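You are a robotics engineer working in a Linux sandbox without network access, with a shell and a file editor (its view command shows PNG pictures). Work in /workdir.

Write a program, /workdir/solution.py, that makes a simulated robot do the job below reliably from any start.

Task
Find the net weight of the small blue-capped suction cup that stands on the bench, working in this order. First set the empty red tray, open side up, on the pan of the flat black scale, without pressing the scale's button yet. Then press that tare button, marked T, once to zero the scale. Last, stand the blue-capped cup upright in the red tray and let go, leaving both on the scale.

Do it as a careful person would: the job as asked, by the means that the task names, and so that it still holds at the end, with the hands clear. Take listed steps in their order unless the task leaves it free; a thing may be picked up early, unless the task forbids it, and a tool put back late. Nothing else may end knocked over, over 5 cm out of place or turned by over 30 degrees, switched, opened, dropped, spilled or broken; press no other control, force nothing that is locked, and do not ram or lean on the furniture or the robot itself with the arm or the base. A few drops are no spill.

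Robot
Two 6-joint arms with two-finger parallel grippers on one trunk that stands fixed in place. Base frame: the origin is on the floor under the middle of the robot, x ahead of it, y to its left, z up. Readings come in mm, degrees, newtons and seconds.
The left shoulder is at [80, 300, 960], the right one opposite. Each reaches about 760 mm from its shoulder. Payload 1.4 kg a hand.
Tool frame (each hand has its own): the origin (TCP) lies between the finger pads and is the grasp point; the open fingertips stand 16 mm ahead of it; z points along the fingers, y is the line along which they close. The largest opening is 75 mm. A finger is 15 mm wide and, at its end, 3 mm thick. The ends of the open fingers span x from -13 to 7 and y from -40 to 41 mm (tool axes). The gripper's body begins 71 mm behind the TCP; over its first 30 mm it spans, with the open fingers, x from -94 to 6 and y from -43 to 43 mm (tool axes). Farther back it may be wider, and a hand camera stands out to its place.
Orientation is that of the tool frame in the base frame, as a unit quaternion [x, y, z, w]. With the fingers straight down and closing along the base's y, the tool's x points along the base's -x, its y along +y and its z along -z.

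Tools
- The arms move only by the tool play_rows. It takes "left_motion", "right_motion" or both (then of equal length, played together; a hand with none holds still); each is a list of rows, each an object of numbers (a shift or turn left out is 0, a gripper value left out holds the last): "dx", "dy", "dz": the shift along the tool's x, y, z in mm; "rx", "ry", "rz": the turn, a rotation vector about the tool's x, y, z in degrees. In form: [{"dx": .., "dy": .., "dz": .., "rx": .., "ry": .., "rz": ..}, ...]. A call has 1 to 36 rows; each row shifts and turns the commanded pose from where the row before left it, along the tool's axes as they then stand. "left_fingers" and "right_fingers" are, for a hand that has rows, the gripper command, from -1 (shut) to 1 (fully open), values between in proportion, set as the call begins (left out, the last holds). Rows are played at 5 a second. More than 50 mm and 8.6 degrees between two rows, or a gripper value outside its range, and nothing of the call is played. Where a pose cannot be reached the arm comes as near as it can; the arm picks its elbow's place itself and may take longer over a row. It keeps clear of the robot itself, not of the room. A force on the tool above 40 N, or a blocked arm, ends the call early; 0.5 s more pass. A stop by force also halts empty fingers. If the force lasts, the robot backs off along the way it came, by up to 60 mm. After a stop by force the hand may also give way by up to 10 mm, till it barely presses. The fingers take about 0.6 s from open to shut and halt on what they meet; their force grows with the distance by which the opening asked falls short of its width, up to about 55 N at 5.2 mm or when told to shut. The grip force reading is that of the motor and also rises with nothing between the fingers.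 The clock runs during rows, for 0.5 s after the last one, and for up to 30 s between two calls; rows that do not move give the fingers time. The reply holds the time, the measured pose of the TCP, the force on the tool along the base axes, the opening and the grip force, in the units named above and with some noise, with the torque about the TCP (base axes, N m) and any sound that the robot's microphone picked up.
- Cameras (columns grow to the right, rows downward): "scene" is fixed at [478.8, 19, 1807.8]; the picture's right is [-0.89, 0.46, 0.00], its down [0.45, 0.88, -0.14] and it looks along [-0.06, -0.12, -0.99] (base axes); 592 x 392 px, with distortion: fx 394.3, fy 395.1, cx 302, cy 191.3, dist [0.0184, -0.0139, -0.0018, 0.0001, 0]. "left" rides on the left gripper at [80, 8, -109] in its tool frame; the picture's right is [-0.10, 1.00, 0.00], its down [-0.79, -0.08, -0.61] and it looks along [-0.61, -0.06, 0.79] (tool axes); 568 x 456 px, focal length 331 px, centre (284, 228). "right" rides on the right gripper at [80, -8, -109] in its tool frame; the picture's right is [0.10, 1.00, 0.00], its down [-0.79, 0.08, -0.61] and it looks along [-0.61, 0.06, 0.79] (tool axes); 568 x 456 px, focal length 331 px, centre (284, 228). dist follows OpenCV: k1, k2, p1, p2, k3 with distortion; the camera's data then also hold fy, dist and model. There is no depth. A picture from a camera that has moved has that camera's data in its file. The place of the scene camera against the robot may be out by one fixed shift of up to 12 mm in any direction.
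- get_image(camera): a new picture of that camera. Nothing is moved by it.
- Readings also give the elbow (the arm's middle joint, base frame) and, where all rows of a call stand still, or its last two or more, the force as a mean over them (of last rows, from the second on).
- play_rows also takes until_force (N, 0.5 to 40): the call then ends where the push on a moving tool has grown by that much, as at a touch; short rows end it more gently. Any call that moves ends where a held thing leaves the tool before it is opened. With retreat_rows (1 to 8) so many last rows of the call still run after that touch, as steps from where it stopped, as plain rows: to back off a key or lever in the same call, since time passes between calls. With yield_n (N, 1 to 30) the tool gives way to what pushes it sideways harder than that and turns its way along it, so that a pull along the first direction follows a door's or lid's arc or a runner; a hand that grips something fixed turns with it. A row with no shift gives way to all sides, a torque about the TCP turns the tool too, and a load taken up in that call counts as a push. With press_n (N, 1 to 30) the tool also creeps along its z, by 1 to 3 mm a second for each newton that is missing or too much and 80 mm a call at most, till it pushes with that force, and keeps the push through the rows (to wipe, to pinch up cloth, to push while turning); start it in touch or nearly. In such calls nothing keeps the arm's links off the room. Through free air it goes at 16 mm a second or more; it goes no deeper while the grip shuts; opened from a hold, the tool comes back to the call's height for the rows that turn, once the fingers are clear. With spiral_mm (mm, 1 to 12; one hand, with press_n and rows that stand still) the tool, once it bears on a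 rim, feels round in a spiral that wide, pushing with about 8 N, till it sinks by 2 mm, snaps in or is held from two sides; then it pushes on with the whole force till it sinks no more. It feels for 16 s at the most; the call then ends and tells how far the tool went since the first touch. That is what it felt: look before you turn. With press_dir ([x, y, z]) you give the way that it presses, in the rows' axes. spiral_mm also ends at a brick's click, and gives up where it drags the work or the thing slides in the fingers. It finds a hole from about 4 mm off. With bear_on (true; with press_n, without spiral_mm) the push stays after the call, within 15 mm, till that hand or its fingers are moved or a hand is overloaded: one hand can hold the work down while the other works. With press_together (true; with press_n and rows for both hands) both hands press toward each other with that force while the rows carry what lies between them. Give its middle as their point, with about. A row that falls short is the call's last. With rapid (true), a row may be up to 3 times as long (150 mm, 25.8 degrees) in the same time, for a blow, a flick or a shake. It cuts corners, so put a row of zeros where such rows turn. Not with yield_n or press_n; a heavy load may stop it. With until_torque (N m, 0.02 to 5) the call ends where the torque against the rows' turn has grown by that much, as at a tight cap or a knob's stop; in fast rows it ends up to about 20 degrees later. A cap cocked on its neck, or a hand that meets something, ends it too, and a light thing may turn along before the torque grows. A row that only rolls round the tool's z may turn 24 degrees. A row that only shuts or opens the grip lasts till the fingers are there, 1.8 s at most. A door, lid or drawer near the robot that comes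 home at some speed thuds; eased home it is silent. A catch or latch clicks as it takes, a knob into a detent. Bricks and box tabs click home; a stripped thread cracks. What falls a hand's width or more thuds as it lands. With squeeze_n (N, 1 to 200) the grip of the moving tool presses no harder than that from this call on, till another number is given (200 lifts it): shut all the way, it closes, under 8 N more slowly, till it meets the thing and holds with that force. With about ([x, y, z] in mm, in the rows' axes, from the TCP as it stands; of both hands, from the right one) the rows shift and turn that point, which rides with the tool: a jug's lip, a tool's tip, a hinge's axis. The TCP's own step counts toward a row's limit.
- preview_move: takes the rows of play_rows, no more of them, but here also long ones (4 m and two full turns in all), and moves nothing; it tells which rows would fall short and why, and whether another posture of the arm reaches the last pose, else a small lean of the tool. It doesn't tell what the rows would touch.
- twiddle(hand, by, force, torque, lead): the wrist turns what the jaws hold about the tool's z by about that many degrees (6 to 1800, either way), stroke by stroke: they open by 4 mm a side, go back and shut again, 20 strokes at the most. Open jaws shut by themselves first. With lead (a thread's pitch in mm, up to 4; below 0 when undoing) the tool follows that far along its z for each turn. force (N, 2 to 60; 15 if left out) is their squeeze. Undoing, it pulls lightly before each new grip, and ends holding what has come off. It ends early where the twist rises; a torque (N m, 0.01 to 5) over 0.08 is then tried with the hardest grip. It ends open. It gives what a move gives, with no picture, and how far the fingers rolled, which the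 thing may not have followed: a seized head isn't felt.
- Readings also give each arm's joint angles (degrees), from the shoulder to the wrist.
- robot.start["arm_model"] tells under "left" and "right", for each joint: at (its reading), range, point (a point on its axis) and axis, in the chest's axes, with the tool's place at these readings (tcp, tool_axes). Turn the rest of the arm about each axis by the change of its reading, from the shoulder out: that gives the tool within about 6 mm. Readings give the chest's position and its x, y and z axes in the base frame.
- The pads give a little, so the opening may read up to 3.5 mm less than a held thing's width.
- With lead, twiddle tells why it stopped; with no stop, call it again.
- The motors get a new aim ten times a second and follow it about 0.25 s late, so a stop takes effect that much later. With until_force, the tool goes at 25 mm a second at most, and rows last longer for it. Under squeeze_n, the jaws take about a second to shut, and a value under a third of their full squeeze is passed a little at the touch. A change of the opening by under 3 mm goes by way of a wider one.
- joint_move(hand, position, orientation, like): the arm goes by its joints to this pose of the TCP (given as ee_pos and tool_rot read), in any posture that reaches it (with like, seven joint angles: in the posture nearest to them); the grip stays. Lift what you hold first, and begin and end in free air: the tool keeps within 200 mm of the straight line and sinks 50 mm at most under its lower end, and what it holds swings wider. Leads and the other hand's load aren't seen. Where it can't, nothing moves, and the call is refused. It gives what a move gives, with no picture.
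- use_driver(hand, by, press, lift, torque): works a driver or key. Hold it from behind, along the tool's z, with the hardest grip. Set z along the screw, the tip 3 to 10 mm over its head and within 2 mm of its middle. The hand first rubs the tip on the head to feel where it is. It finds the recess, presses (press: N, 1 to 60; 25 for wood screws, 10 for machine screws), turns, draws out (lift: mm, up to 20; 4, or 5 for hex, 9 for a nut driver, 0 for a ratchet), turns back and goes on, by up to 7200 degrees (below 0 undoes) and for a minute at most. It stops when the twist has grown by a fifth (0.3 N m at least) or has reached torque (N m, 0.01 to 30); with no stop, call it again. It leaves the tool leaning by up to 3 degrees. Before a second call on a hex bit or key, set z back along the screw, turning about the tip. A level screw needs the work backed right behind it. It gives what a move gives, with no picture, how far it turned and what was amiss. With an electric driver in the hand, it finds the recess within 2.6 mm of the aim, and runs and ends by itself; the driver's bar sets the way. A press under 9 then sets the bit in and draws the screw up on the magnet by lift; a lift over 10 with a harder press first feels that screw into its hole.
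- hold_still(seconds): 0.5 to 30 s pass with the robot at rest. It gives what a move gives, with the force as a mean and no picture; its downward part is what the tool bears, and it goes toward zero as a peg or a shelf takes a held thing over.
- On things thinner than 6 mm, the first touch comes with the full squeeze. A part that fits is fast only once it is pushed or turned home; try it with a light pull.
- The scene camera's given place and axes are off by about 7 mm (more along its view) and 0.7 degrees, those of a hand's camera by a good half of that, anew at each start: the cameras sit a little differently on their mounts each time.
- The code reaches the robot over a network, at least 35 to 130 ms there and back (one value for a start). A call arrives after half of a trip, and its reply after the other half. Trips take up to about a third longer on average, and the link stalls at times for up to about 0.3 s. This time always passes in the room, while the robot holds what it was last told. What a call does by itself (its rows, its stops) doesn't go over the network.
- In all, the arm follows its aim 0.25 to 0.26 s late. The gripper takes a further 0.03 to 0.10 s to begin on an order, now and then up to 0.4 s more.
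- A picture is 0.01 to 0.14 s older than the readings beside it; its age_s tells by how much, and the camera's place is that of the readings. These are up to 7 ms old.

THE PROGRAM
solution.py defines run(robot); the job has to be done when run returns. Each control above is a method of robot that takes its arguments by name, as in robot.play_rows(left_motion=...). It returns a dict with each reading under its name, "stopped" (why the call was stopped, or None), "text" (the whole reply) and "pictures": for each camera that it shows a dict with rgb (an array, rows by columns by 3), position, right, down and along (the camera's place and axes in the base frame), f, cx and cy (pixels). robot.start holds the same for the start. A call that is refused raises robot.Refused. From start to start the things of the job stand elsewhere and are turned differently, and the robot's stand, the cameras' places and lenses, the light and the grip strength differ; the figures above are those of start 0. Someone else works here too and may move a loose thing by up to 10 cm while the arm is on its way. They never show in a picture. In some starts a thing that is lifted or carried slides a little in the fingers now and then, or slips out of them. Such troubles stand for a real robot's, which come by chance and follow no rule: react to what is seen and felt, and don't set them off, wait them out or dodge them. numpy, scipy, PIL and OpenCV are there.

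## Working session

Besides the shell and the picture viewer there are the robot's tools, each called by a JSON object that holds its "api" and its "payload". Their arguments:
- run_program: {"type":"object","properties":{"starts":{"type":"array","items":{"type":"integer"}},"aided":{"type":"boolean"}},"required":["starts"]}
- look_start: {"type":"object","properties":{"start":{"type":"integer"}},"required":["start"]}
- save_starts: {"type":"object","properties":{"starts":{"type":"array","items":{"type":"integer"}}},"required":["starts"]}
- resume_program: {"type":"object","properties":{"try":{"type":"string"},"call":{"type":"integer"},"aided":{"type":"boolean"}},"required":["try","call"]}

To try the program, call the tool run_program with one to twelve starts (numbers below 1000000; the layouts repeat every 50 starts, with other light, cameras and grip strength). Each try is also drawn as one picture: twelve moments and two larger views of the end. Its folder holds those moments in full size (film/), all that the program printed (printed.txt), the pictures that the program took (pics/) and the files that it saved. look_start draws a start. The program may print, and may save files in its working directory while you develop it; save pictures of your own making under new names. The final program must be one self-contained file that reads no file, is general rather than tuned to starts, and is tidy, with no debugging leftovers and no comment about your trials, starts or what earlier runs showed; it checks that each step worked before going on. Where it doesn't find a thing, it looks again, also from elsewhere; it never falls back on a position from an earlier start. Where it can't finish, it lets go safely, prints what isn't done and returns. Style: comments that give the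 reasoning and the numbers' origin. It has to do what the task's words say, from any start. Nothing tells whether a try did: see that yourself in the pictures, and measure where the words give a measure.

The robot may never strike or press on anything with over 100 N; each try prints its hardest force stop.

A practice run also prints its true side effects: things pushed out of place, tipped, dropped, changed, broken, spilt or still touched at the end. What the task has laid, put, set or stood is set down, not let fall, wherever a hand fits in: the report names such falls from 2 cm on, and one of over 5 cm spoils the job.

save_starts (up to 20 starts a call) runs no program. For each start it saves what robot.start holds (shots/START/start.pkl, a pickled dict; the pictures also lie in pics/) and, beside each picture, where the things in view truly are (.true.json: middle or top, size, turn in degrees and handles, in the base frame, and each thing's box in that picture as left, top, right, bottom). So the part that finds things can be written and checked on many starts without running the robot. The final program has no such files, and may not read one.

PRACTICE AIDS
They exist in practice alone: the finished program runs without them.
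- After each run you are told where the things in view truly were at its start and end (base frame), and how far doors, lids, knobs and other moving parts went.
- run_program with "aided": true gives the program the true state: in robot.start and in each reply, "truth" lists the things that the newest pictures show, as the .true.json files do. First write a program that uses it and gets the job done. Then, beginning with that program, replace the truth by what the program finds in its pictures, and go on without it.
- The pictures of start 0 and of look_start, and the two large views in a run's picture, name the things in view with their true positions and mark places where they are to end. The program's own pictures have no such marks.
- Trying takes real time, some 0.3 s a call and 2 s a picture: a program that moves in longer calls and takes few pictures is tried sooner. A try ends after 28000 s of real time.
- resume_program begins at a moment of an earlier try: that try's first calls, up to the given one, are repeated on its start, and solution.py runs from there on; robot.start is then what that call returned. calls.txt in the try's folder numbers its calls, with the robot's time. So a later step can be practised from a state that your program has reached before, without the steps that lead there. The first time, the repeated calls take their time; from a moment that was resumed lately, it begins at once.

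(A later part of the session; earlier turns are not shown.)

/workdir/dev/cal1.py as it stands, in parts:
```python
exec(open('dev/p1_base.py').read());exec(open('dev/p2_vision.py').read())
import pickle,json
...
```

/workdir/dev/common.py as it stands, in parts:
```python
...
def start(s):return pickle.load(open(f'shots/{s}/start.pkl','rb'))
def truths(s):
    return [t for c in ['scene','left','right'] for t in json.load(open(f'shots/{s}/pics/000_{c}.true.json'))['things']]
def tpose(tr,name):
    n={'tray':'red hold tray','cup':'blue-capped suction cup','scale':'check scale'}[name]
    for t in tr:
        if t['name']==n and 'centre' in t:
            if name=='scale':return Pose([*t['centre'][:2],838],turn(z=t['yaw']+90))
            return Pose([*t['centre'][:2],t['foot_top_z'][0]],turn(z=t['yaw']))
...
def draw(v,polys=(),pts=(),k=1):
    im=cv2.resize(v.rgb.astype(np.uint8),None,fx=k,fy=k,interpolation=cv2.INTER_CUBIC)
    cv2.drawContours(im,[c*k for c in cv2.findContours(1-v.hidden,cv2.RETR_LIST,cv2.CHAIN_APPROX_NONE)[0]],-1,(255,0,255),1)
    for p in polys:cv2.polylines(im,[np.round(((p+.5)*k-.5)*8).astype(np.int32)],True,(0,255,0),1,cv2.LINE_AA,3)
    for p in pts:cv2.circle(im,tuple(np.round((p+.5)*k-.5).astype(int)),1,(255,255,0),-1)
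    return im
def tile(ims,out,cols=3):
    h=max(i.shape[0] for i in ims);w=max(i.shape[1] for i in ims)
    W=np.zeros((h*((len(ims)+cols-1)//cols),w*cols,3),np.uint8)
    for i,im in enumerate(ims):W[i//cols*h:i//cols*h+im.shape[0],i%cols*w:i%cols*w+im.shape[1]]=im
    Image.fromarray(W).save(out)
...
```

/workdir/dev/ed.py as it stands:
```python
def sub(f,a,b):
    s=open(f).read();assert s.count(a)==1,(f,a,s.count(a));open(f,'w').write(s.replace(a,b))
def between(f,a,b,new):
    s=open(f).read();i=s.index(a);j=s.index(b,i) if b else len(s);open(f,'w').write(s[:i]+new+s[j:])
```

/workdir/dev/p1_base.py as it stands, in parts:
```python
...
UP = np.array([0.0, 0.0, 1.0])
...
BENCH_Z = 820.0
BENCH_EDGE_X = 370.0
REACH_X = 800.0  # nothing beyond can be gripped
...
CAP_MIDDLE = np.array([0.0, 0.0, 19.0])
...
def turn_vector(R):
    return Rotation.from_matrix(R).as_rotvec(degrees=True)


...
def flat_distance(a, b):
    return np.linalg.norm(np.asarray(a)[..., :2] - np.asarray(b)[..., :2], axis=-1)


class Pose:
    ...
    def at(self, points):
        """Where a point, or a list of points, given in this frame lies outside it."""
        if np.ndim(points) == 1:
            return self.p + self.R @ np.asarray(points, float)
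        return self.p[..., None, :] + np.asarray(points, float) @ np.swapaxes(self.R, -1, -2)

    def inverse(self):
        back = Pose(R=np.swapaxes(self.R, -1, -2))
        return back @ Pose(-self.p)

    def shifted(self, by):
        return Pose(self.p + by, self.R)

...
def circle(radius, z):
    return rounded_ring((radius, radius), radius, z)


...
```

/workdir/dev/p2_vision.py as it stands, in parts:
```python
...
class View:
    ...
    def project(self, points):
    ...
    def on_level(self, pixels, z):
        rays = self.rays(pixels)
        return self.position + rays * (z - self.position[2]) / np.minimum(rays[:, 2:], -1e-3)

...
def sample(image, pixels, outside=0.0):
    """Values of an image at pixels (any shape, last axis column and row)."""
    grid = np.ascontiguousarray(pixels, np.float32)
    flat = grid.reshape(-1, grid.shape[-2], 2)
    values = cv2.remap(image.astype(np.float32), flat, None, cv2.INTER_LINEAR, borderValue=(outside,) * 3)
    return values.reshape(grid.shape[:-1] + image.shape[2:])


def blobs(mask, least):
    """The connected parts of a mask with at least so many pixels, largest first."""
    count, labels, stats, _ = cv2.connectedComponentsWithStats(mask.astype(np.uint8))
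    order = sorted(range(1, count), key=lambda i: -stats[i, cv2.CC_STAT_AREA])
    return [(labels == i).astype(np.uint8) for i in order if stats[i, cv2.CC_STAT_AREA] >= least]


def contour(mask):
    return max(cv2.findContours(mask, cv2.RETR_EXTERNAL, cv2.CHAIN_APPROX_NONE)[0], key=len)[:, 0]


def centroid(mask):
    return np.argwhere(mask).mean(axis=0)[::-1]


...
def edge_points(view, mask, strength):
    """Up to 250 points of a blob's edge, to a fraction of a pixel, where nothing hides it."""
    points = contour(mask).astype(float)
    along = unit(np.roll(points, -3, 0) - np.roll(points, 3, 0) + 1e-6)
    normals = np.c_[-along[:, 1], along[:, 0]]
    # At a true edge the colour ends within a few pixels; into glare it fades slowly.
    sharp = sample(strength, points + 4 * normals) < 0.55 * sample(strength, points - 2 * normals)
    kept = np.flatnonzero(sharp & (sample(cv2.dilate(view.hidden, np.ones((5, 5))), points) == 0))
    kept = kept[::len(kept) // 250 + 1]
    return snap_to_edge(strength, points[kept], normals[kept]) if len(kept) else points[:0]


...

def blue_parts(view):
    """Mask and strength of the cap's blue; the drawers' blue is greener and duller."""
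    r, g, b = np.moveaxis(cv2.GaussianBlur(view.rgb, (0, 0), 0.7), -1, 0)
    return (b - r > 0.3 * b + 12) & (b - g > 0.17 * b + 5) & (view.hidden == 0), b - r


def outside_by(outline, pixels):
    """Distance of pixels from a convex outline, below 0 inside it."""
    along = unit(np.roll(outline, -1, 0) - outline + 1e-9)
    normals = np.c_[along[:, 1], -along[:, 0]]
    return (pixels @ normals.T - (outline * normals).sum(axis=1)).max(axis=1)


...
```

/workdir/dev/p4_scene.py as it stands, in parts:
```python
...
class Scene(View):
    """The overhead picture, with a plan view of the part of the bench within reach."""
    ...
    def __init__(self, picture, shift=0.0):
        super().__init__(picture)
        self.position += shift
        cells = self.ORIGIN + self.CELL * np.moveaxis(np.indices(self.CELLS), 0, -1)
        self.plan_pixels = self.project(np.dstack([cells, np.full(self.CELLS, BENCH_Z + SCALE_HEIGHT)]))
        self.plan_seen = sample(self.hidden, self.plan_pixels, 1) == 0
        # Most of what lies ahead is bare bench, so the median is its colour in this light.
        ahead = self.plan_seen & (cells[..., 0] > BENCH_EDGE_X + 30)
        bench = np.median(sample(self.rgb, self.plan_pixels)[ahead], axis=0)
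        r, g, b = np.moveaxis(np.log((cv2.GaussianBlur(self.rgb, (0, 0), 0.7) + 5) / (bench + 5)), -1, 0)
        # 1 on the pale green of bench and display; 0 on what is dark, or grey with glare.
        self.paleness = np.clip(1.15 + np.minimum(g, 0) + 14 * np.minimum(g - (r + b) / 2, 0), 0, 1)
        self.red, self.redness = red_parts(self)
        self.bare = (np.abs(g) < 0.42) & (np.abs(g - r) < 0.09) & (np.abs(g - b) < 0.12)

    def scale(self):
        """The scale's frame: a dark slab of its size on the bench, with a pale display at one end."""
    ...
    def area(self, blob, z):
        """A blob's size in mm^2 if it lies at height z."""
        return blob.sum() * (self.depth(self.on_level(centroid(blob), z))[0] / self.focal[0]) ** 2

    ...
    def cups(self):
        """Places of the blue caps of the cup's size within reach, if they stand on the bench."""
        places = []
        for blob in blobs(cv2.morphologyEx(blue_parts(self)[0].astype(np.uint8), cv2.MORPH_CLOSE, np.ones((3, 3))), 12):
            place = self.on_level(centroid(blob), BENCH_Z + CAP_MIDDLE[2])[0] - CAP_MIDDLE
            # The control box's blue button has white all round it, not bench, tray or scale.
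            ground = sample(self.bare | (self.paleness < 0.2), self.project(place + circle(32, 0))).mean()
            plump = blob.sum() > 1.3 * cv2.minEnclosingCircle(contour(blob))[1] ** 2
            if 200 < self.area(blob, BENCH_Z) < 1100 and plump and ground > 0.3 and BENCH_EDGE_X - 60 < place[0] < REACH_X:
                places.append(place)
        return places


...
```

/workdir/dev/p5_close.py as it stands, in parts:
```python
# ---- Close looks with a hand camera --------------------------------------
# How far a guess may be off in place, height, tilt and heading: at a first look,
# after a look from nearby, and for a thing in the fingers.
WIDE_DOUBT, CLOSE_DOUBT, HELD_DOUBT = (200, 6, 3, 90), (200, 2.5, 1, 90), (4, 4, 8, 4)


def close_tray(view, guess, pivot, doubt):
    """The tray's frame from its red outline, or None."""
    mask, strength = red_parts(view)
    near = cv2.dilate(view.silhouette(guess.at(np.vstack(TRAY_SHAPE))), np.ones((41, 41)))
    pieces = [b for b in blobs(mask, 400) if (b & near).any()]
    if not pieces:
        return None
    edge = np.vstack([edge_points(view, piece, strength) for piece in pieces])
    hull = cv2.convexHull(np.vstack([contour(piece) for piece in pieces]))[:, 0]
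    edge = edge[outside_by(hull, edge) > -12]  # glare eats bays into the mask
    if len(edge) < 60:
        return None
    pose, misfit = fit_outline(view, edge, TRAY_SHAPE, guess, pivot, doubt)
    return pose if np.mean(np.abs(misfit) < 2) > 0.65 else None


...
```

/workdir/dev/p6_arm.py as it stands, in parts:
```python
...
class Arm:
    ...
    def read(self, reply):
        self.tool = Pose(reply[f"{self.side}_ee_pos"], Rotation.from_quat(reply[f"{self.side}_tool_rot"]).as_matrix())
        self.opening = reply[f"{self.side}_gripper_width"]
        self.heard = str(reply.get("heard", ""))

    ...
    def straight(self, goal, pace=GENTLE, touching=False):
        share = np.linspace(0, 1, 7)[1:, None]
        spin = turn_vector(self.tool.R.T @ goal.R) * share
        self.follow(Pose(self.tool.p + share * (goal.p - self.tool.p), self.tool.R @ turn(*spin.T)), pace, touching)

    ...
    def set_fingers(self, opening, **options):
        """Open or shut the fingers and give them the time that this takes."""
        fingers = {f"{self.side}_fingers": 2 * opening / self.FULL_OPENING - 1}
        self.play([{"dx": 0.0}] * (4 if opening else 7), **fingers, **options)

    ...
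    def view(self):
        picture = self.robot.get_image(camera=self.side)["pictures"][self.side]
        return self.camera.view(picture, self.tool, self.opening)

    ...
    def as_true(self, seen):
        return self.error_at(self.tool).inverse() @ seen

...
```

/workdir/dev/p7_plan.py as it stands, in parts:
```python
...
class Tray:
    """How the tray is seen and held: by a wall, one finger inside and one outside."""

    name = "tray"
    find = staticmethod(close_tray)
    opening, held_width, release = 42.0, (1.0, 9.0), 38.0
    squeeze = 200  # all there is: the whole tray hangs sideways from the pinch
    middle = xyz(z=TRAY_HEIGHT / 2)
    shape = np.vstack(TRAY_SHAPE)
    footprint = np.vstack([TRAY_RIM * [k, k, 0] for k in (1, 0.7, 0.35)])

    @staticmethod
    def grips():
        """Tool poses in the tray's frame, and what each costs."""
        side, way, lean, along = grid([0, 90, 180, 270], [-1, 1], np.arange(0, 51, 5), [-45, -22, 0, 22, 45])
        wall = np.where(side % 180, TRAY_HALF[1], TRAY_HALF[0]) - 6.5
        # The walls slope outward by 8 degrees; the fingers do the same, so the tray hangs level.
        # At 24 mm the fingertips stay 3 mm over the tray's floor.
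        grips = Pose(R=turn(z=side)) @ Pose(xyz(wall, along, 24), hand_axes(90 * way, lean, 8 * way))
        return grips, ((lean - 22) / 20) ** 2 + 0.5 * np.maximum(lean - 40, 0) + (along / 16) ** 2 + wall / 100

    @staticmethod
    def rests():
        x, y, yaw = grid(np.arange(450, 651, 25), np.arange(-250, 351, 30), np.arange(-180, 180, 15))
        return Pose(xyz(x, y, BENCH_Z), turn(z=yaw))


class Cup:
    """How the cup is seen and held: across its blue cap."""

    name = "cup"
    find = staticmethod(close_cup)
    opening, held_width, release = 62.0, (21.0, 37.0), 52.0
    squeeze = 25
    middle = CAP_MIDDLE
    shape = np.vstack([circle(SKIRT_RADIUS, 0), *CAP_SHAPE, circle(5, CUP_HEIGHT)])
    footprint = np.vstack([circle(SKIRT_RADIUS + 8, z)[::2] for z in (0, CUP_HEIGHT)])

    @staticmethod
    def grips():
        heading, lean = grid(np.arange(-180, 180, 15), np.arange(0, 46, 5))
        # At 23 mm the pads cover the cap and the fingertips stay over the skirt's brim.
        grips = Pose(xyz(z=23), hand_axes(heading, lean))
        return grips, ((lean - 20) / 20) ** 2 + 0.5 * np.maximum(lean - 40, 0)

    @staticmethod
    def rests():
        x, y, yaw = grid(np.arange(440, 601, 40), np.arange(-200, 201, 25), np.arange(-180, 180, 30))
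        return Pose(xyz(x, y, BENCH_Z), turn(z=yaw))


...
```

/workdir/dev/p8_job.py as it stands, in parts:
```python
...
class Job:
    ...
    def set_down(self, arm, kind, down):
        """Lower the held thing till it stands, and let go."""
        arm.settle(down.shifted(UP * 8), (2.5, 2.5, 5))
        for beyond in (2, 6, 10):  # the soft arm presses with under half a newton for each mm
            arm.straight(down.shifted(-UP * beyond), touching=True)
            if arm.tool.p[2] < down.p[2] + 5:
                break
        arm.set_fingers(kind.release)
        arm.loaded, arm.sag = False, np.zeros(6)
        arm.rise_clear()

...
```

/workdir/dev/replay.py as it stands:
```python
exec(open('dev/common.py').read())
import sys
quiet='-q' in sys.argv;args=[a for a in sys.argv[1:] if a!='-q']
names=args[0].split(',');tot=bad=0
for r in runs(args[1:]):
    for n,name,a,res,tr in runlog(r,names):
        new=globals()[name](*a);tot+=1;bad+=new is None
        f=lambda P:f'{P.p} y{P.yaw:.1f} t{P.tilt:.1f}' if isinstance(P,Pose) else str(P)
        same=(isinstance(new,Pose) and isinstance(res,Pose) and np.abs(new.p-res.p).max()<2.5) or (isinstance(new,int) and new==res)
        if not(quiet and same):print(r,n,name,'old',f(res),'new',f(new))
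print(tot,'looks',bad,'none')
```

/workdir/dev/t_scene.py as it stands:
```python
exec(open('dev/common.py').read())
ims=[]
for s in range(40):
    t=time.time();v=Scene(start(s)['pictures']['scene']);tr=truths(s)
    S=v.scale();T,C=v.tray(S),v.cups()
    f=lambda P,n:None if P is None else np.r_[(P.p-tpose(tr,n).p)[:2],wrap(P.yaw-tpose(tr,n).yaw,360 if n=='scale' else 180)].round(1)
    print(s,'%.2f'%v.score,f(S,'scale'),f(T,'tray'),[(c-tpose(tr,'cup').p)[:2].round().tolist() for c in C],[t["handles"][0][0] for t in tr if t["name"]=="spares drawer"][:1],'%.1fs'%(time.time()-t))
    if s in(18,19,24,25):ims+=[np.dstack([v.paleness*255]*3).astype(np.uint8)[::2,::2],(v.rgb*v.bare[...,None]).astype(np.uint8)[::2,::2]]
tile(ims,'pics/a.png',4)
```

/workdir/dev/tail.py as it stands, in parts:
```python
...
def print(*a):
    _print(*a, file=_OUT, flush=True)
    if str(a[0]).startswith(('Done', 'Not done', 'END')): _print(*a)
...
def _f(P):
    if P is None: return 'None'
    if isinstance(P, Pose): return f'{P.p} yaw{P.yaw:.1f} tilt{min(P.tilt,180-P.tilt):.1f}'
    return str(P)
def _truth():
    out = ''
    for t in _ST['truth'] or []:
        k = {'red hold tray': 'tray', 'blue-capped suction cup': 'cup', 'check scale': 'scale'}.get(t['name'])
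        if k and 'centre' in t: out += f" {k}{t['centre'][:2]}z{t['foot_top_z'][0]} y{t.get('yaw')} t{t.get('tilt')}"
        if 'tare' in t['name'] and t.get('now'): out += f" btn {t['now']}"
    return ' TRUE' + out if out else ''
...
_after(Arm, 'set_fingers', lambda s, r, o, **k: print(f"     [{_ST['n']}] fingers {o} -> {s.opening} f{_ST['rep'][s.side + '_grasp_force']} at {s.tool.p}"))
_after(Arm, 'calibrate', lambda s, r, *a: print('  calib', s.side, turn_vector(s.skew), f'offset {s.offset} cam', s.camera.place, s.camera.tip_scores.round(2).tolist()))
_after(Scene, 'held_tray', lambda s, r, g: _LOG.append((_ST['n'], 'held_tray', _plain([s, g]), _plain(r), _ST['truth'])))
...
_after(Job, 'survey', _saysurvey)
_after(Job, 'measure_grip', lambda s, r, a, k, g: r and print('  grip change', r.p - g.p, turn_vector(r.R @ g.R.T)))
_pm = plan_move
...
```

View /workdir/pics/a.png

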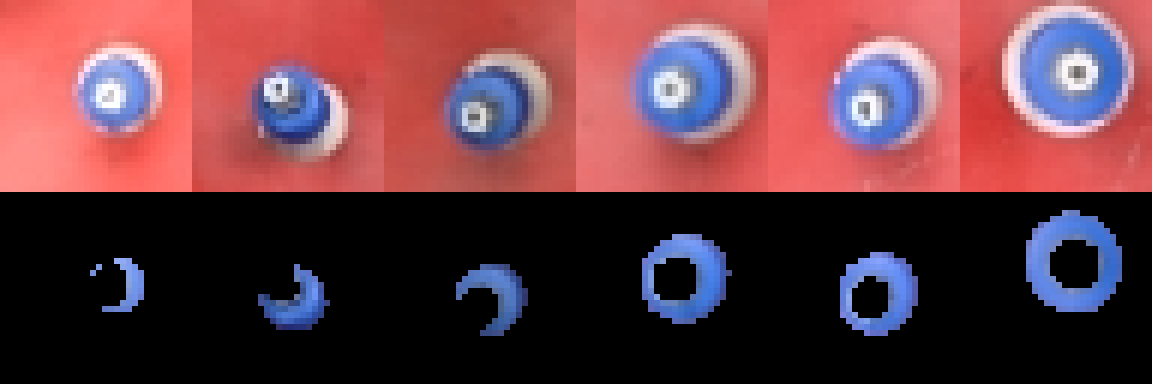

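View /workdir/pics/b.png

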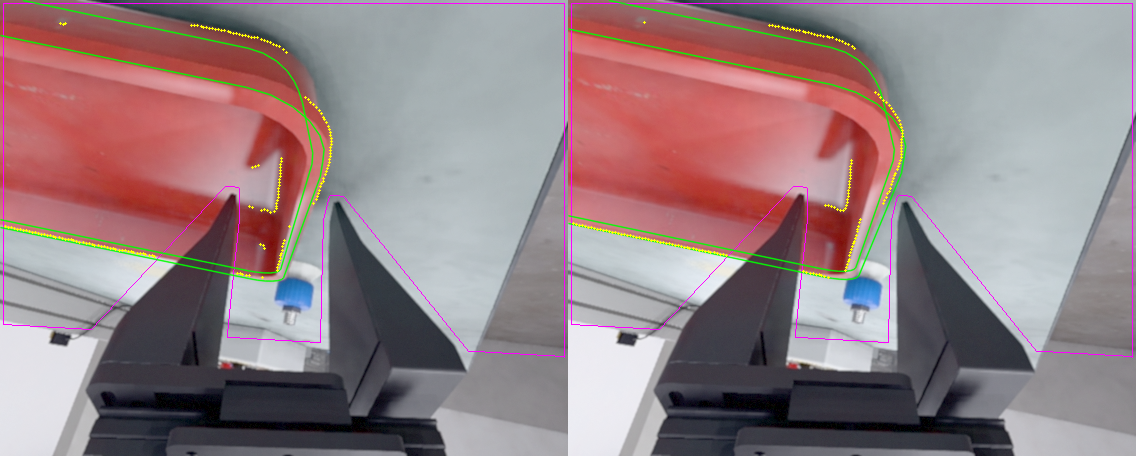

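```bash
cd /workdir/dev; python3 - <<'E'
from ed import *
f='p2_vision.py'
sub(f,"< 0.55 * sample(strength, points - 2 * normals)","< np.minimum(0.55 * sample(strength, points - 2 * normals), 26)")
between(f,'def blue_parts','def outside_by','''def blue_parts(view, depth=0.3):
    """Mask and strength of the cap's blue, at least so deep; the drawers' blue is greener and duller."""
    r, g, b = np.moveaxis(cv2.GaussianBlur(view.rgb, (0, 0), 0.7), -1, 0)
    return (b - r > depth * b + 12) & (b - g > 0.55 * depth * b + 5) & (view.hidden == 0), b - r


''')
between('p4_scene.py','        for blob in blobs(cv2.morphologyEx(blue_parts','        return places','''        blue, _ = blue_parts(self, 0.18)  # so small a ring is paled by the white stud and skirt
        for blob in blobs(cv2.morphologyEx(blue.astype(np.uint8), cv2.MORPH_CLOSE, np.ones((3, 3))), 12):
            cap = cv2.fillPoly(blob, [cv2.convexHull(contour(blob))], 1)
            place = self.on_level(centroid(cap), BENCH_Z + CAP_MIDDLE[2])[0] - CAP_MIDDLE
            # The control box's blue button has white all round it, not bench, tray or scale.
            ground = sample(self.bare | (self.paleness < 0.2), self.project(place + circle(32, 0))).mean()
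            plump = cap.sum() > 1.5 * cv2.minEnclosingCircle(contour(cap))[1] ** 2
            sized = 250 < self.area(cap, BENCH_Z) < 1150  # 615 from straight above
            if sized and plump and ground > 0.3 and BENCH_EDGE_X - 60 < place[0] < REACH_X:
                places.append(place)
''')
between('p5_close.py','# How far a guess','def close_tray','''# How far a guess may be off in place, height, tilt and heading: at a first look,
# and after a look from nearby.
WIDE_DOUBT, CLOSE_DOUBT = (200, 6, 3, 90), (8, 2.5, 1, 1)


''')
sub('p7_plan.py',"    squeeze = 200","    held_doubt = (4, 4, 8, 4)  # it may droop or swing in the pinch\n    squeeze = 200")
sub('p7_plan.py',"    squeeze = 25","    held_doubt = (1.5, 4, 0.001, 0.001)  # the fingers hide too much of the cap to tell its tilt\n    squeeze = 25")
sub('p8_job.py',"HELD_DOUBT","kind.held_doubt")
E
cd ..; python3 dev/replay.py -q close_tray,close_cup 5-6 | cut -c1-150 | tail -32;  python3 dev/t_scene.py | awk '{print $0}' | grep -E "None|\], \[|\[\] \[" 
```

```text
5_1 75 close_tray old None new [577.15 137.1  824.24] y103.8 t5.6
5_1 86 close_tray old None new [576.9  136.81 824.27] y103.7 t5.6
5_1 101 close_tray old None new [576.92 134.69 826.21] y103.5 t5.7
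5_1 115 close_tray old None new [576.77 136.19 825.87] y103.6 t5.6
5_1 136 close_tray old None new [574.56 139.64 842.99] y104.5 t6.3
6_17 21 close_tray old [617.35   7.3  841.01] y18.0 t1.9 new [616.93   9.52 837.86] y18.1 t0.8
6_2 24 close_tray old [ 511.17 -104.19  819.38] y90.0 t7.3 new [ 514.88 -112.3   823.26] y86.2 t6.0
6_3 44 close_tray old [556.32  56.68 832.22] y60.1 t3.5 new [555.39  62.85 831.13] y64.0 t3.0
6_3 55 close_tray old [556.44  56.09 832.64] y60.0 t3.7 new [555.7   62.28 831.4 ] y63.7 t3.1
6_3 67 close_tray old [555.53  57.62 832.83] y60.1 t3.6 new [554.7   64.14 831.54] y64.0 t3.0
6_3 78 close_tray old [556.48  56.42 832.63] y60.2 t3.6 new [555.59  62.62 831.43] y64.0 t3.1
6_3 89 close_tray old [556.66  55.99 833.07] y60.0 t3.7 new [555.71  62.38 831.89] y64.0 t3.1
6_3 100 close_tray old [556.83  56.15 832.69] y60.0 t3.7 new [555.81  62.81 831.44] y64.1 t2.9
6_3 112 close_tray old [555.64  57.39 832.74] y60.2 t3.7 new [554.7   63.74 831.59] y64.2 t3.0
6_3 123 close_tray old [556.75  56.07 832.75] y59.9 t3.7 new [555.99  62.52 831.44] y63.7 t3.1
6_3 134 close_tray old [556.25  56.87 832.63] y60.2 t3.6 new [555.39  63.11 831.33] y64.0 t3.1
6_3 145 close_tray old [556.76  56.76 833.4 ] y60.2 t3.7 new [555.66  62.87 832.34] y64.2 t3.1
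6_3 158 close_tray old [556.78  55.85 833.14] y59.8 t3.7 new [555.74  62.55 831.89] y64.0 t3.1
6_3 169 close_tray old [554.96  58.42 832.22] y60.3 t3.6 new [553.92  64.6  831.12] y64.2 t3.0
6_6 19 close_tray old [440.61 271.77 822.83] y16.3 t1.8 new [437.45 271.17 825.15] y16.3 t1.0
6_6 22 close_tray old [438.85 268.55 834.03] y16.8 t1.1 new [434.79 268.3  836.99] y17.1 t0.5
121 looks 0 none
39 1.89 [10.7  0.6 -0.1] [11.2 -4.2 -0.7] [] [353.0] 1.0s
```

```bash
cd /workdir; cat > dev/t6.py <<'E'
exec(open('dev/common.py').read())
ims=[]
for s in range(40):
    v=Scene(start(s)['pictures']['scene']);c=v.project(tpose(truths(s),'cup').at(CAP_MIDDLE))
    m=cv2.morphologyEx(blue_parts(v,.18)[0].astype(np.uint8), cv2.MORPH_CLOSE, np.ones((3, 3)))
    b=min(blobs(m,12),key=lambda b:np.linalg.norm(centroid(b)-c));c=centroid(b).astype(int);cap=cv2.fillPoly(b.copy(), [cv2.convexHull(contour(b))], 1)
    print((s,int(v.area(cap,820)),round(float(cap.sum()/cv2.minEnclosingCircle(contour(cap))[1]**2),1)),end=' ')
    ims.append(cv2.resize(cv2.getRectSubPix(v.rgb,(32,32),tuple(map(float,c))).astype(np.uint8),None,fx=3,fy=3,interpolation=0))
tile(ims,'pics/a.png',10)
E
python3 dev/t6.py; echo; grep -A6 "\[22\]" runs/006_start2/printed.txt | cut -c1-170
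```

```text
(0, 834, 3.0) (1, 943, 3.1) (2, 747, 3.1) (3, 975, 3.0) (4, 813, 3.1) (5, 942, 3.1) (6, 980, 3.0) (7, 851, 3.2) (8, 997, 3.2) (9, 775, 3.2) (10, 780, 3.0) (11, 856, 3.0) (12, 866, 3.0) (13, 1019, 3.0) (14, 792, 3.0) (15, 836, 3.0) (16, 968, 3.1) (17, 888, 3.0) (18, 899, 3.1) (19, 912, 3.0) (20, 833, 3.0) (21, 787, 2.9) (22, 996, 3.0) (23, 907, 3.1) (24, 913, 3.2) (25, 892, 2.9) (26, 847, 3.0) (27, 791, 3.0) (28, 805, 3.2) (29, 772, 3.1) (30, 952, 3.1) (31, 751, 3.2) (32, 769, 3.0) (33, 911, 2.9) (34, 803, 3.1) (35, 1025, 3.0) (36, 789, 3.0) (37, 1025, 3.1) (38, 801, 3.1) (39, 1165, 3.1) 
     [22] t36.0 r to [ 424.6 -105.8  858.3] yaw86.3 tilt19.7 err[-5.7 -3.2 -8. ] F[0.4, 1.0, -4.3] w2.6 lw127
     [23] t37.5 r to [ 424.6 -105.8  858.3] yaw86.3 tilt19.7 err[-3.9 -0.1 -2.2] F[-0.3, -1.6, -3.2] w2.6 lw127
  [24] close_tray: [ 511.2 -104.2  819.4] yaw90.0 tilt7.3 d[-3.5  9.  -5. ] 0.0s TRUE tray[517.0, -109.0]z829.0 y86.0 t2 cup[469.0, 19.0]z820.0 y-94.0 t0 scale[530.0, -41
  grip change [-1.4 -2.1  1. ] [-2.6  1.5 -4.1]
     [25] t43.8 r to [ 551.  -315.   876.7] yaw-2.3 tilt17.5 err[1.3 3.1 1.3] F[-1.5, -0.2, -2.1] w2.6 lw31
  [26] close_tray: [ 545.5 -408.7  854.4] yaw-2.5 tilt4.5 d[-8.7 -3.7  6. ] 0.0s TRUE tray[547.0, -407.0]z856.0 y-3.0 t1 cup[469.0, 19.0]z820.0 y-94.0 t0 scale[530.0, -41
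  grip change [ 2.3  2.9 -2.7] [ 1.8 -1.5  3.7]
```

View /workdir/pics/a.png

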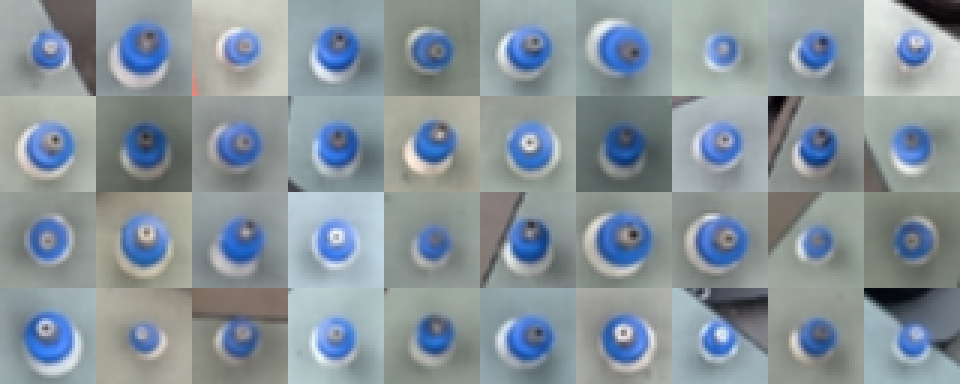

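```bash
cd /workdir/dev; python3 - <<'E'
from ed import *
f='p4_scene.py'
sub(f,"        self.red, self.redness","        self.rgb = self.rgb * (bench[1] * np.float32([0.94, 1, 0.98]) / bench)  # takes out the colour cast\n        self.red, self.redness")
sub(f,"< 1150  # 615 from straight above","< 1400  # 615 from straight above, 1000 from aslant")
sub('tail.py',"v.rgb.astype(np.uint8)","v.rgb.clip(0,255).astype(np.uint8)")
sub('common.py',"v.rgb.astype(np.uint8)","v.rgb.clip(0,255).astype(np.uint8)")
f='p8_job.py'
between(f,"        for beyond in (2, 6, 10)","        arm.set_fingers(kind.release)",'''        for beyond in (1, 5):  # the soft arm presses with under half a newton for each mm
            arm.straight(down.shifted(-UP * beyond), touching=True)
            if arm.tool.p[2] < down.p[2] + 8:
                break
''')
sub('tail.py',"turn_vector(r.R @ g.R.T)))","turn_vector(r.R @ g.R.T), 'believed', k.name, _f(a.as_true(a.tool @ r.inverse())), f'reach {flat_distance(a.tool.p, a.base):.0f}', _truth()))")
sub('tail.py',"f'offset {s.offset} cam'","f'offset {s.offset} reach {flat_distance(s.tool.p, s.base):.0f} cam'")
E
cd ..; python3 dev/t_scene.py | grep -E "None|\], \[|\[\] \["; ./mk.sh
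```

```text
1315 solution.py
```

{"api": "run_program", "payload": {"starts": [3,5,7,8,9,10,11,12,13,14,15,16], "aided": true}}

```text
start 3: the program ran to its end; ended at 192 s after 113 calls; force stops 0; side effects: none; picture: runs/007_start3/film.png
truly, at the start (base frame, mm): red hold tray middle [649.0, 59.0, 834.0], turned 118.0 degrees; check scale pan top [548.0, -173.0, 838.0], turned -90.0 degrees; check scale tare button middle [444.0, -228.0, 839.0], slid to -0.0 (shut 0.0, open 2.0); blue-capped suction cup middle [515.0, 215.0, 841.0], turned 31.0 degrees; red hold tray top [649.0, 59.0, 824.0], turned 118.0 degrees; check scale middle [530.0, -173.0, 829.0], turned -90.0 degrees; spares drawer middle [562.0, -82.0, 701.0], slid to 0.0 (shut 0.0, open 340.0)
truly, at the end (base frame, mm): red hold tray middle [550.0, -177.0, 852.0], turned 1.0 degrees; check scale pan top [548.0, -173.0, 838.0], turned -90.0 degrees; check scale tare button middle [444.0, -228.0, 839.0], slid to -0.0 (shut 0.0, open 2.0); blue-capped suction cup middle [548.0, -175.0, 863.0], turned -14.0 degrees; red hold tray top [550.0, -177.0, 842.0], turned 1.0 degrees
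truly, parts that move: check scale tare button slides from 0 (shut) to 2 (open) mm: -0 at the start, -0 to 2 on the way, -0 at the end; spares drawer slides from 0 (shut) to 340 (open) mm: 0 at the start, 0 to 0 on the way, 0 at the end; tool drawer slides from 0 (shut) to 340 (open) mm: 0 at the start, 0 to 0 on the way, 0 at the end
Done. Net weight of the cup: 16 g.
END calls 113 time 191.6

start 5: the program ran to its end; ended at 130 s after 76 calls; force stops 0; side effects: none; picture: runs/007_start5/film.png
truly, at the start (base frame, mm): red hold tray middle [617.0, -139.0, 834.0], turned -146.0 degrees; check scale pan top [548.0, -376.0, 838.0], turned -90.0 degrees; check scale tare button middle [444.0, -431.0, 839.0], slid to -0.0 (shut 0.0, open 2.0); blue-capped suction cup middle [487.0, 86.0, 841.0], turned 44.0 degrees; red hold tray top [617.0, -139.0, 824.0], turned -146.0 degrees; check scale middle [530.0, -376.0, 829.0], turned -90.0 degrees; spares drawer middle [562.0, -232.0, 701.0], slid to 0.0 (shut 0.0, open 340.0)
truly, at the end (base frame, mm): red hold tray middle [555.0, -379.0, 852.0], turned -179.0 degrees; check scale pan top [548.0, -376.0, 838.0], turned -90.0 degrees; check scale tare button middle [444.0, -431.0, 839.0], slid to -0.0 (shut 0.0, open 2.0); blue-capped suction cup middle [553.0, -377.0, 863.0], turned -17.0 degrees; red hold tray top [555.0, -379.0, 842.0], turned -179.0 degrees; check scale middle [530.0, -376.0, 829.0], turned -90.0 degrees
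truly, parts that move: check scale tare button slides from 0 (shut) to 2 (open) mm: -0 at the start, -0 to 2 on the way, -0 at the end; spares drawer slides from 0 (shut) to 340 (open) mm: 0 at the start, 0 to 0 on the way, 0 at the end; tool drawer slides from 0 (shut) to 340 (open) mm: 0 at the start, 0 to 0 on the way, 0 at the end
Done. Net weight of the cup: 16 g.
END calls 76 time 129.9

start 7: the program ran to its end; ended at 197 s after 109 calls; force stops 0; side effects: none; picture: runs/007_start7/film.png
truly, at the start (base frame, mm): red hold tray middle [643.0, 35.0, 834.0], turned 112.0 degrees; check scale pan top [548.0, -198.0, 838.0], turned -90.0 degrees; check scale tare button middle [444.0, -253.0, 839.0], slid to -0.0 (shut 0.0, open 2.0); blue-capped suction cup middle [461.0, 46.0, 841.0], turned 91.0 degrees; red hold tray top [643.0, 35.0, 824.0], turned 112.0 degrees; check scale middle [530.0, -198.0, 829.0], turned -90.0 degrees; spares drawer middle [562.0, -82.0, 701.0], slid to 0.0 (shut 0.0, open 340.0)
truly, at the end (base frame, mm): red hold tray middle [554.0, -201.0, 852.0], turned 1.0 degrees; check scale pan top [548.0, -198.0, 838.0], turned -90.0 degrees; check scale tare button middle [444.0, -253.0, 839.0], slid to -0.0 (shut 0.0, open 2.0); blue-capped suction cup middle [553.0, -201.0, 863.0], turned 62.0 degrees; red hold tray top [554.0, -201.0, 842.0], turned 1.0 degrees
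truly, parts that move: check scale tare button slides from 0 (shut) to 2 (open) mm: -0 at the start, -0 to 2 on the way, -0 at the end; spares drawer slides from 0 (shut) to 340 (open) mm: 0 at the start, 0 to 0 on the way, 0 at the end; tool drawer slides from 0 (shut) to 340 (open) mm: 0 at the start, 0 to 0 on the way, 0 at the end
Done. Net weight of the cup: 16 g.
END calls 109 time 196.9

start 8: the program ran to its end; ended at 126 s after 72 calls; force stops 0; side effects: none; picture: runs/007_start8/film.png
truly, at the start (base frame, mm): red hold tray middle [556.0, -102.0, 834.0], turned -72.0 degrees; check scale pan top [548.0, -355.0, 838.0], turned -90.0 degrees; check scale tare button middle [444.0, -410.0, 839.0], slid to -0.0 (shut 0.0, open 2.0); blue-capped suction cup middle [455.0, 139.0, 841.0], turned -81.0 degrees; red hold tray top [556.0, -102.0, 824.0], turned -72.0 degrees; check scale middle [530.0, -355.0, 829.0], turned -90.0 degrees; spares drawer middle [562.0, -182.0, 701.0], slid to 0.0 (shut 0.0, open 340.0)
truly, at the end (base frame, mm): red hold tray middle [556.0, -356.0, 852.0], turned -175.0 degrees; check scale pan top [548.0, -355.0, 838.0], turned -90.0 degrees; check scale tare button middle [444.0, -410.0, 839.0], slid to -0.0 (shut 0.0, open 2.0); blue-capped suction cup middle [555.0, -356.0, 863.0], turned -135.0 degrees; red hold tray top [556.0, -356.0, 842.0], turned -175.0 degrees; check scale middle [530.0, -355.0, 829.0], turned -90.0 degrees
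truly, parts that move: check scale tare button slides from 0 (shut) to 2 (open) mm: -0 at the start, -0 to 2 on the way, -0 at the end; spares drawer slides from 0 (shut) to 340 (open) mm: 0 at the start, 0 to 0 on the way, 0 at the end; tool drawer slides from 0 (shut) to 340 (open) mm: 0 at the start, 0 to 0 on the way, 0 at the end
Done. Net weight of the cup: 16 g.
END calls 72 time 125.8

start 9: the program ran to its end; ended at 243 s after 139 calls; force stops 0; side effects: scale was pushed out of place; picture: runs/007_start9/film.png
truly, at the start (base frame, mm): red hold tray middle [650.0, -20.0, 834.0], turned 46.0 degrees; check scale pan top [548.0, -246.0, 838.0], turned -90.0 degrees; check scale tare button middle [444.0, -301.0, 839.0], slid to -0.0 (shut 0.0, open 2.0); blue-capped suction cup middle [413.0, 83.0, 841.0], turned -67.0 degrees; red hold tray top [650.0, -20.0, 824.0], turned 46.0 degrees; check scale middle [530.0, -246.0, 829.0], turned -90.0 degrees; spares drawer middle [562.0, -182.0, 701.0], slid to 0.0 (shut 0.0, open 340.0)
truly, at the end (base frame, mm): red hold tray middle [534.0, -324.0, 852.0], turned -21.0 degrees; check scale pan top [526.0, -323.0, 838.0], turned -111.0 degrees; check scale tare button middle [409.0, -337.0, 839.0], slid to -0.0 (shut 0.0, open 2.0); blue-capped suction cup middle [534.0, -324.0, 863.0], turned -84.0 degrees; red hold tray top [534.0, -324.0, 842.0], turned -21.0 degrees; check scale middle [509.0, -316.0, 829.0], turned -111.0 degrees
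truly, parts that move: check scale tare button slides from 0 (shut) to 2 (open) mm: -0 at the start, -0 to 2 on the way, -0 at the end; spares drawer slides from 0 (shut) to 340 (open) mm: 0 at the start, 0 to 0 on the way, 0 at the end; tool drawer slides from 0 (shut) to 340 (open) mm: 0 at the start, 0 to 0 on the way, 0 at the end
Done. Net weight of the cup: 16 g.
END calls 139 time 242.8

start 10: the program ran to its end; ended at 146 s after 84 calls; force stops 0; side effects: none; picture: runs/007_start10/film.png
truly, at the start (base frame, mm): red hold tray middle [580.0, -87.0, 834.0], turned -87.0 degrees; check scale pan top [548.0, -337.0, 838.0], turned -90.0 degrees; check scale tare button middle [444.0, -392.0, 839.0], slid to -0.0 (shut 0.0, open 2.0); blue-capped suction cup middle [491.0, 47.0, 841.0], turned 74.0 degrees; red hold tray top [580.0, -87.0, 824.0], turned -87.0 degrees; check scale middle [530.0, -337.0, 829.0], turned -90.0 degrees; spares drawer middle [562.0, -132.0, 701.0], slid to 0.0 (shut 0.0, open 340.0)
truly, at the end (base frame, mm): red hold tray middle [554.0, -340.0, 852.0], turned -180.0 degrees; check scale pan top [548.0, -337.0, 838.0], turned -90.0 degrees; check scale tare button middle [444.0, -392.0, 839.0], slid to -0.0 (shut 0.0, open 2.0); blue-capped suction cup middle [554.0, -339.0, 863.0], turned 33.0 degrees; red hold tray top [554.0, -340.0, 842.0], turned -180.0 degrees; check scale middle [530.0, -337.0, 829.0], turned -90.0 degrees
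truly, parts that move: check scale tare button slides from 0 (shut) to 2 (open) mm: -0 at the start, -0 to 2 on the way, -0 at the end; spares drawer slides from 0 (shut) to 340 (open) mm: 0 at the start, 0 to 0 on the way, 0 at the end; tool drawer slides from 0 (shut) to 340 (open) mm: 0 at the start, 0 to 0 on the way, 0 at the end
Done. Net weight of the cup: 16 g.
END calls 84 time 145.8

start 11: the program ran to its end; ended at 166 s after 96 calls; force stops 0; side effects: none; picture: runs/007_start11/film.png
truly, at the start (base frame, mm): red hold tray middle [561.0, 92.0, 834.0], turned 73.0 degrees; check scale pan top [548.0, -132.0, 838.0], turned -90.0 degrees; check scale tare button middle [444.0, -187.0, 839.0], slid to -0.0 (shut 0.0, open 2.0); blue-capped suction cup middle [547.0, 235.0, 841.0], turned -75.0 degrees; red hold tray top [561.0, 92.0, 824.0], turned 73.0 degrees; check scale middle [530.0, -132.0, 829.0], turned -90.0 degrees; spares drawer middle [562.0, -182.0, 701.0], slid to 0.0 (shut 0.0, open 340.0)
truly, at the end (base frame, mm): red hold tray middle [554.0, -133.0, 852.0], turned 6.0 degrees; check scale pan top [548.0, -132.0, 838.0], turned -90.0 degrees; check scale tare button middle [444.0, -187.0, 839.0], slid to -0.0 (shut 0.0, open 2.0); blue-capped suction cup middle [555.0, -129.0, 863.0], turned -128.0 degrees; red hold tray top [554.0, -133.0, 842.0], turned 6.0 degrees
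truly, parts that move: check scale tare button slides from 0 (shut) to 2 (open) mm: -0 at the start, -0 to 2 on the way, -0 at the end; spares drawer slides from 0 (shut) to 340 (open) mm: 0 at the start, 0 to 0 on the way, 0 at the end; emergency stop slides from 0 (shut) to 8 (open) mm: 0 at the start, 0 to 0 on the way, 0 at the end
Done. Net weight of the cup: 16 g.
END calls 96 time 165.5

start 12: the program ran to its end; ended at 121 s after 72 calls; force stops 0; side effects: none; picture: runs/007_start12/film.png
truly, at the start (base frame, mm): red hold tray middle [639.0, -141.0, 834.0], turned -66.0 degrees; check scale pan top [548.0, -361.0, 838.0], turned -90.0 degrees; check scale tare button middle [444.0, -416.0, 839.0], slid to -0.0 (shut 0.0, open 2.0); blue-capped suction cup middle [556.0, 13.0, 841.0], turned 13.0 degrees; red hold tray top [639.0, -141.0, 824.0], turned -66.0 degrees; check scale middle [530.0, -361.0, 829.0], turned -90.0 degrees; spares drawer middle [562.0, -182.0, 701.0], slid to 0.0 (shut 0.0, open 340.0)
truly, at the end (base frame, mm): red hold tray middle [555.0, -365.0, 852.0], turned 0.0 degrees; check scale pan top [548.0, -361.0, 838.0], turned -90.0 degrees; check scale tare button middle [444.0, -416.0, 839.0], slid to -0.0 (shut 0.0, open 2.0); blue-capped suction cup middle [558.0, -363.0, 863.0], turned -31.0 degrees; red hold tray top [555.0, -365.0, 842.0], turned 0.0 degrees; check scale middle [530.0, -361.0, 829.0], turned -90.0 degrees
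truly, parts that move: check scale tare button slides from 0 (shut) to 2 (open) mm: -0 at the start, -0 to 2 on the way, -0 at the end; spares drawer slides from 0 (shut) to 340 (open) mm: 0 at the start, 0 to 0 on the way, 0 at the end; tool drawer slides from 0 (shut) to 340 (open) mm: 0 at the start, 0 to 0 on the way, 0 at the end
Done. Net weight of the cup: 16 g.
END calls 72 time 120.6

start 13: the program ran to its end; ended at 131 s after 69 calls; force stops 0; side effects: none; picture: runs/007_start13/film.png
truly, at the start (base frame, mm): red hold tray middle [623.0, 89.0, 834.0], turned -94.0 degrees; check scale pan top [548.0, -116.0, 838.0], turned -90.0 degrees; check scale tare button middle [444.0, -171.0, 839.0], slid to -0.0 (shut 0.0, open 2.0); blue-capped suction cup middle [419.0, 277.0, 841.0], turned -5.0 degrees; red hold tray top [623.0, 89.0, 824.0], turned -94.0 degrees; check scale middle [530.0, -116.0, 829.0], turned -90.0 degrees; spares drawer middle [562.0, -182.0, 701.0], slid to 0.0 (shut 0.0, open 340.0)
truly, at the end (base frame, mm): red hold tray middle [554.0, -121.0, 852.0], turned -175.0 degrees; check scale pan top [548.0, -116.0, 838.0], turned -90.0 degrees; check scale tare button middle [444.0, -171.0, 839.0], slid to -0.0 (shut 0.0, open 2.0); blue-capped suction cup middle [541.0, -97.0, 863.0], turned -46.0 degrees; red hold tray top [554.0, -121.0, 842.0], turned -175.0 degrees
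truly, parts that move: check scale tare button slides from 0 (shut) to 2 (open) mm: -0 at the start, -0 to 2 on the way, -0 at the end; spares drawer slides from 0 (shut) to 340 (open) mm: 0 at the start, 0 to 0 on the way, 0 at the end
Done. Net weight of the cup: 16 g.
END calls 69 time 131.2

start 14: the program ran to its end; ended at 178 s after 97 calls; force stops 0; side effects: none; picture: runs/007_start14/film.png
truly, at the start (base frame, mm): red hold tray middle [494.0, 56.0, 834.0], turned -102.0 degrees; check scale pan top [548.0, -138.0, 838.0], turned -90.0 degrees; check scale tare button middle [444.0, -193.0, 839.0], slid to -0.0 (shut 0.0, open 2.0); blue-capped suction cup middle [549.0, 314.0, 841.0], turned 102.0 degrees; red hold tray top [494.0, 56.0, 824.0], turned -102.0 degrees; check scale middle [530.0, -138.0, 829.0], turned -90.0 degrees; spares drawer middle [562.0, -182.0, 701.0], slid to 0.0 (shut 0.0, open 340.0)
truly, at the end (base frame, mm): red hold tray middle [550.0, -141.0, 852.0], turned -171.0 degrees; check scale pan top [548.0, -138.0, 838.0], turned -90.0 degrees; check scale tare button middle [444.0, -193.0, 839.0], slid to -0.0 (shut 0.0, open 2.0); blue-capped suction cup middle [544.0, -137.0, 863.0], turned 53.0 degrees; red hold tray top [550.0, -141.0, 842.0], turned -171.0 degrees
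truly, parts that move: check scale tare button slides from 0 (shut) to 2 (open) mm: -0 at the start, -0 to 2 on the way, -0 at the end; spares drawer slides from 0 (shut) to 340 (open) mm: 0 at the start, 0 to 0 on the way, 0 at the end; emergency stop slides from 0 (shut) to 8 (open) mm: 0 at the start, 0 to 0 on the way, 0 at the end; belt stop button slides from 0 (shut) to 4 (open) mm: -0 at the start, -0 to -0 on the way, -0 at the end; count reset button slides from 0 (shut) to 4 (open) mm: -0 at the start, -0 to -0 on the way, -0 at the end; belt start button slides from 0 (shut) to 4 (open) mm: -0 at the start, -0 to -0 on the way, -0 at the end; belt direction switch turns from 0 (shut) to 60 (open) degrees: 0 at the start, 0 to 0 on the way, 0 at the end
Done. Net weight of the cup: 16 g.
END calls 97 time 177.9

start 15: the program ran to its end; ended at 117 s after 71 calls; force stops 0; side effects: none; picture: runs/007_start15/film.png
truly, at the start (base frame, mm): red hold tray middle [483.0, -76.0, 834.0], turned 87.0 degrees; check scale pan top [498.0, -388.0, 838.0], turned -90.0 degrees; check scale tare button middle [394.0, -443.0, 839.0], slid to -0.0 (shut 0.0, open 2.0); blue-capped suction cup middle [482.0, 62.0, 841.0], turned -167.0 degrees; red hold tray top [483.0, -76.0, 824.0], turned 87.0 degrees; check scale middle [480.0, -388.0, 829.0], turned -90.0 degrees; spares drawer middle [512.0, -182.0, 701.0], slid to 0.0 (shut 0.0, open 340.0)
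truly, at the end (base frame, mm): red hold tray middle [508.0, -392.0, 852.0], turned 0.0 degrees; check scale pan top [498.0, -388.0, 838.0], turned -90.0 degrees; check scale tare button middle [394.0, -443.0, 839.0], slid to -0.0 (shut 0.0, open 2.0); blue-capped suction cup middle [505.0, -394.0, 863.0], turned 133.0 degrees; red hold tray top [508.0, -392.0, 842.0], turned 0.0 degrees; check scale middle [480.0, -388.0, 829.0], turned -90.0 degrees; tool drawer middle [512.0, -612.0, 701.0], slid to 0.0 (shut 0.0, open 340.0)
truly, parts that move: check scale tare button slides from 0 (shut) to 2 (open) mm: -0 at the start, -0 to 2 on the way, -0 at the end; spares drawer slides from 0 (shut) to 340 (open) mm: 0 at the start, 0 to 0 on the way, 0 at the end; tool drawer slides from 0 (shut) to 340 (open) mm: 0 at the start, 0 to 0 on the way, 0 at the end
Done. Net weight of the cup: 166 g.
END calls 71 time 116.7

start 16: the program ran to its end; ended at 186 s after 106 calls; force stops 0; side effects: none; picture: runs/007_start16/film.png
truly, at the start (base frame, mm): red hold tray middle [581.0, -15.0, 834.0], turned 87.0 degrees; check scale pan top [548.0, -208.0, 838.0], turned -90.0 degrees; check scale tare button middle [444.0, -263.0, 839.0], slid to -0.0 (shut 0.0, open 2.0); blue-capped suction cup middle [608.0, 178.0, 841.0], turned -21.0 degrees; red hold tray top [581.0, -15.0, 824.0], turned 87.0 degrees; check scale middle [530.0, -208.0, 829.0], turned -90.0 degrees; spares drawer middle [562.0, -132.0, 701.0], slid to 0.0 (shut 0.0, open 340.0)
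truly, at the end (base frame, mm): red hold tray middle [553.0, -207.0, 852.0], turned 6.0 degrees; check scale pan top [548.0, -208.0, 838.0], turned -90.0 degrees; check scale tare button middle [444.0, -263.0, 839.0], slid to -0.0 (shut 0.0, open 2.0); blue-capped suction cup middle [555.0, -203.0, 863.0], turned -72.0 degrees; red hold tray top [553.0, -207.0, 842.0], turned 6.0 degrees
truly, parts that move: check scale tare button slides from 0 (shut) to 2 (open) mm: -0 at the start, -0 to 2 on the way, -0 at the end; spares drawer slides from 0 (shut) to 340 (open) mm: 0 at the start, 0 to 0 on the way, 0 at the end; tool drawer slides from 0 (shut) to 340 (open) mm: 0 at the start, 0 to 0 on the way, 0 at the end
Done. Net weight of the cup: 16 g.
END calls 106 time 185.5
```

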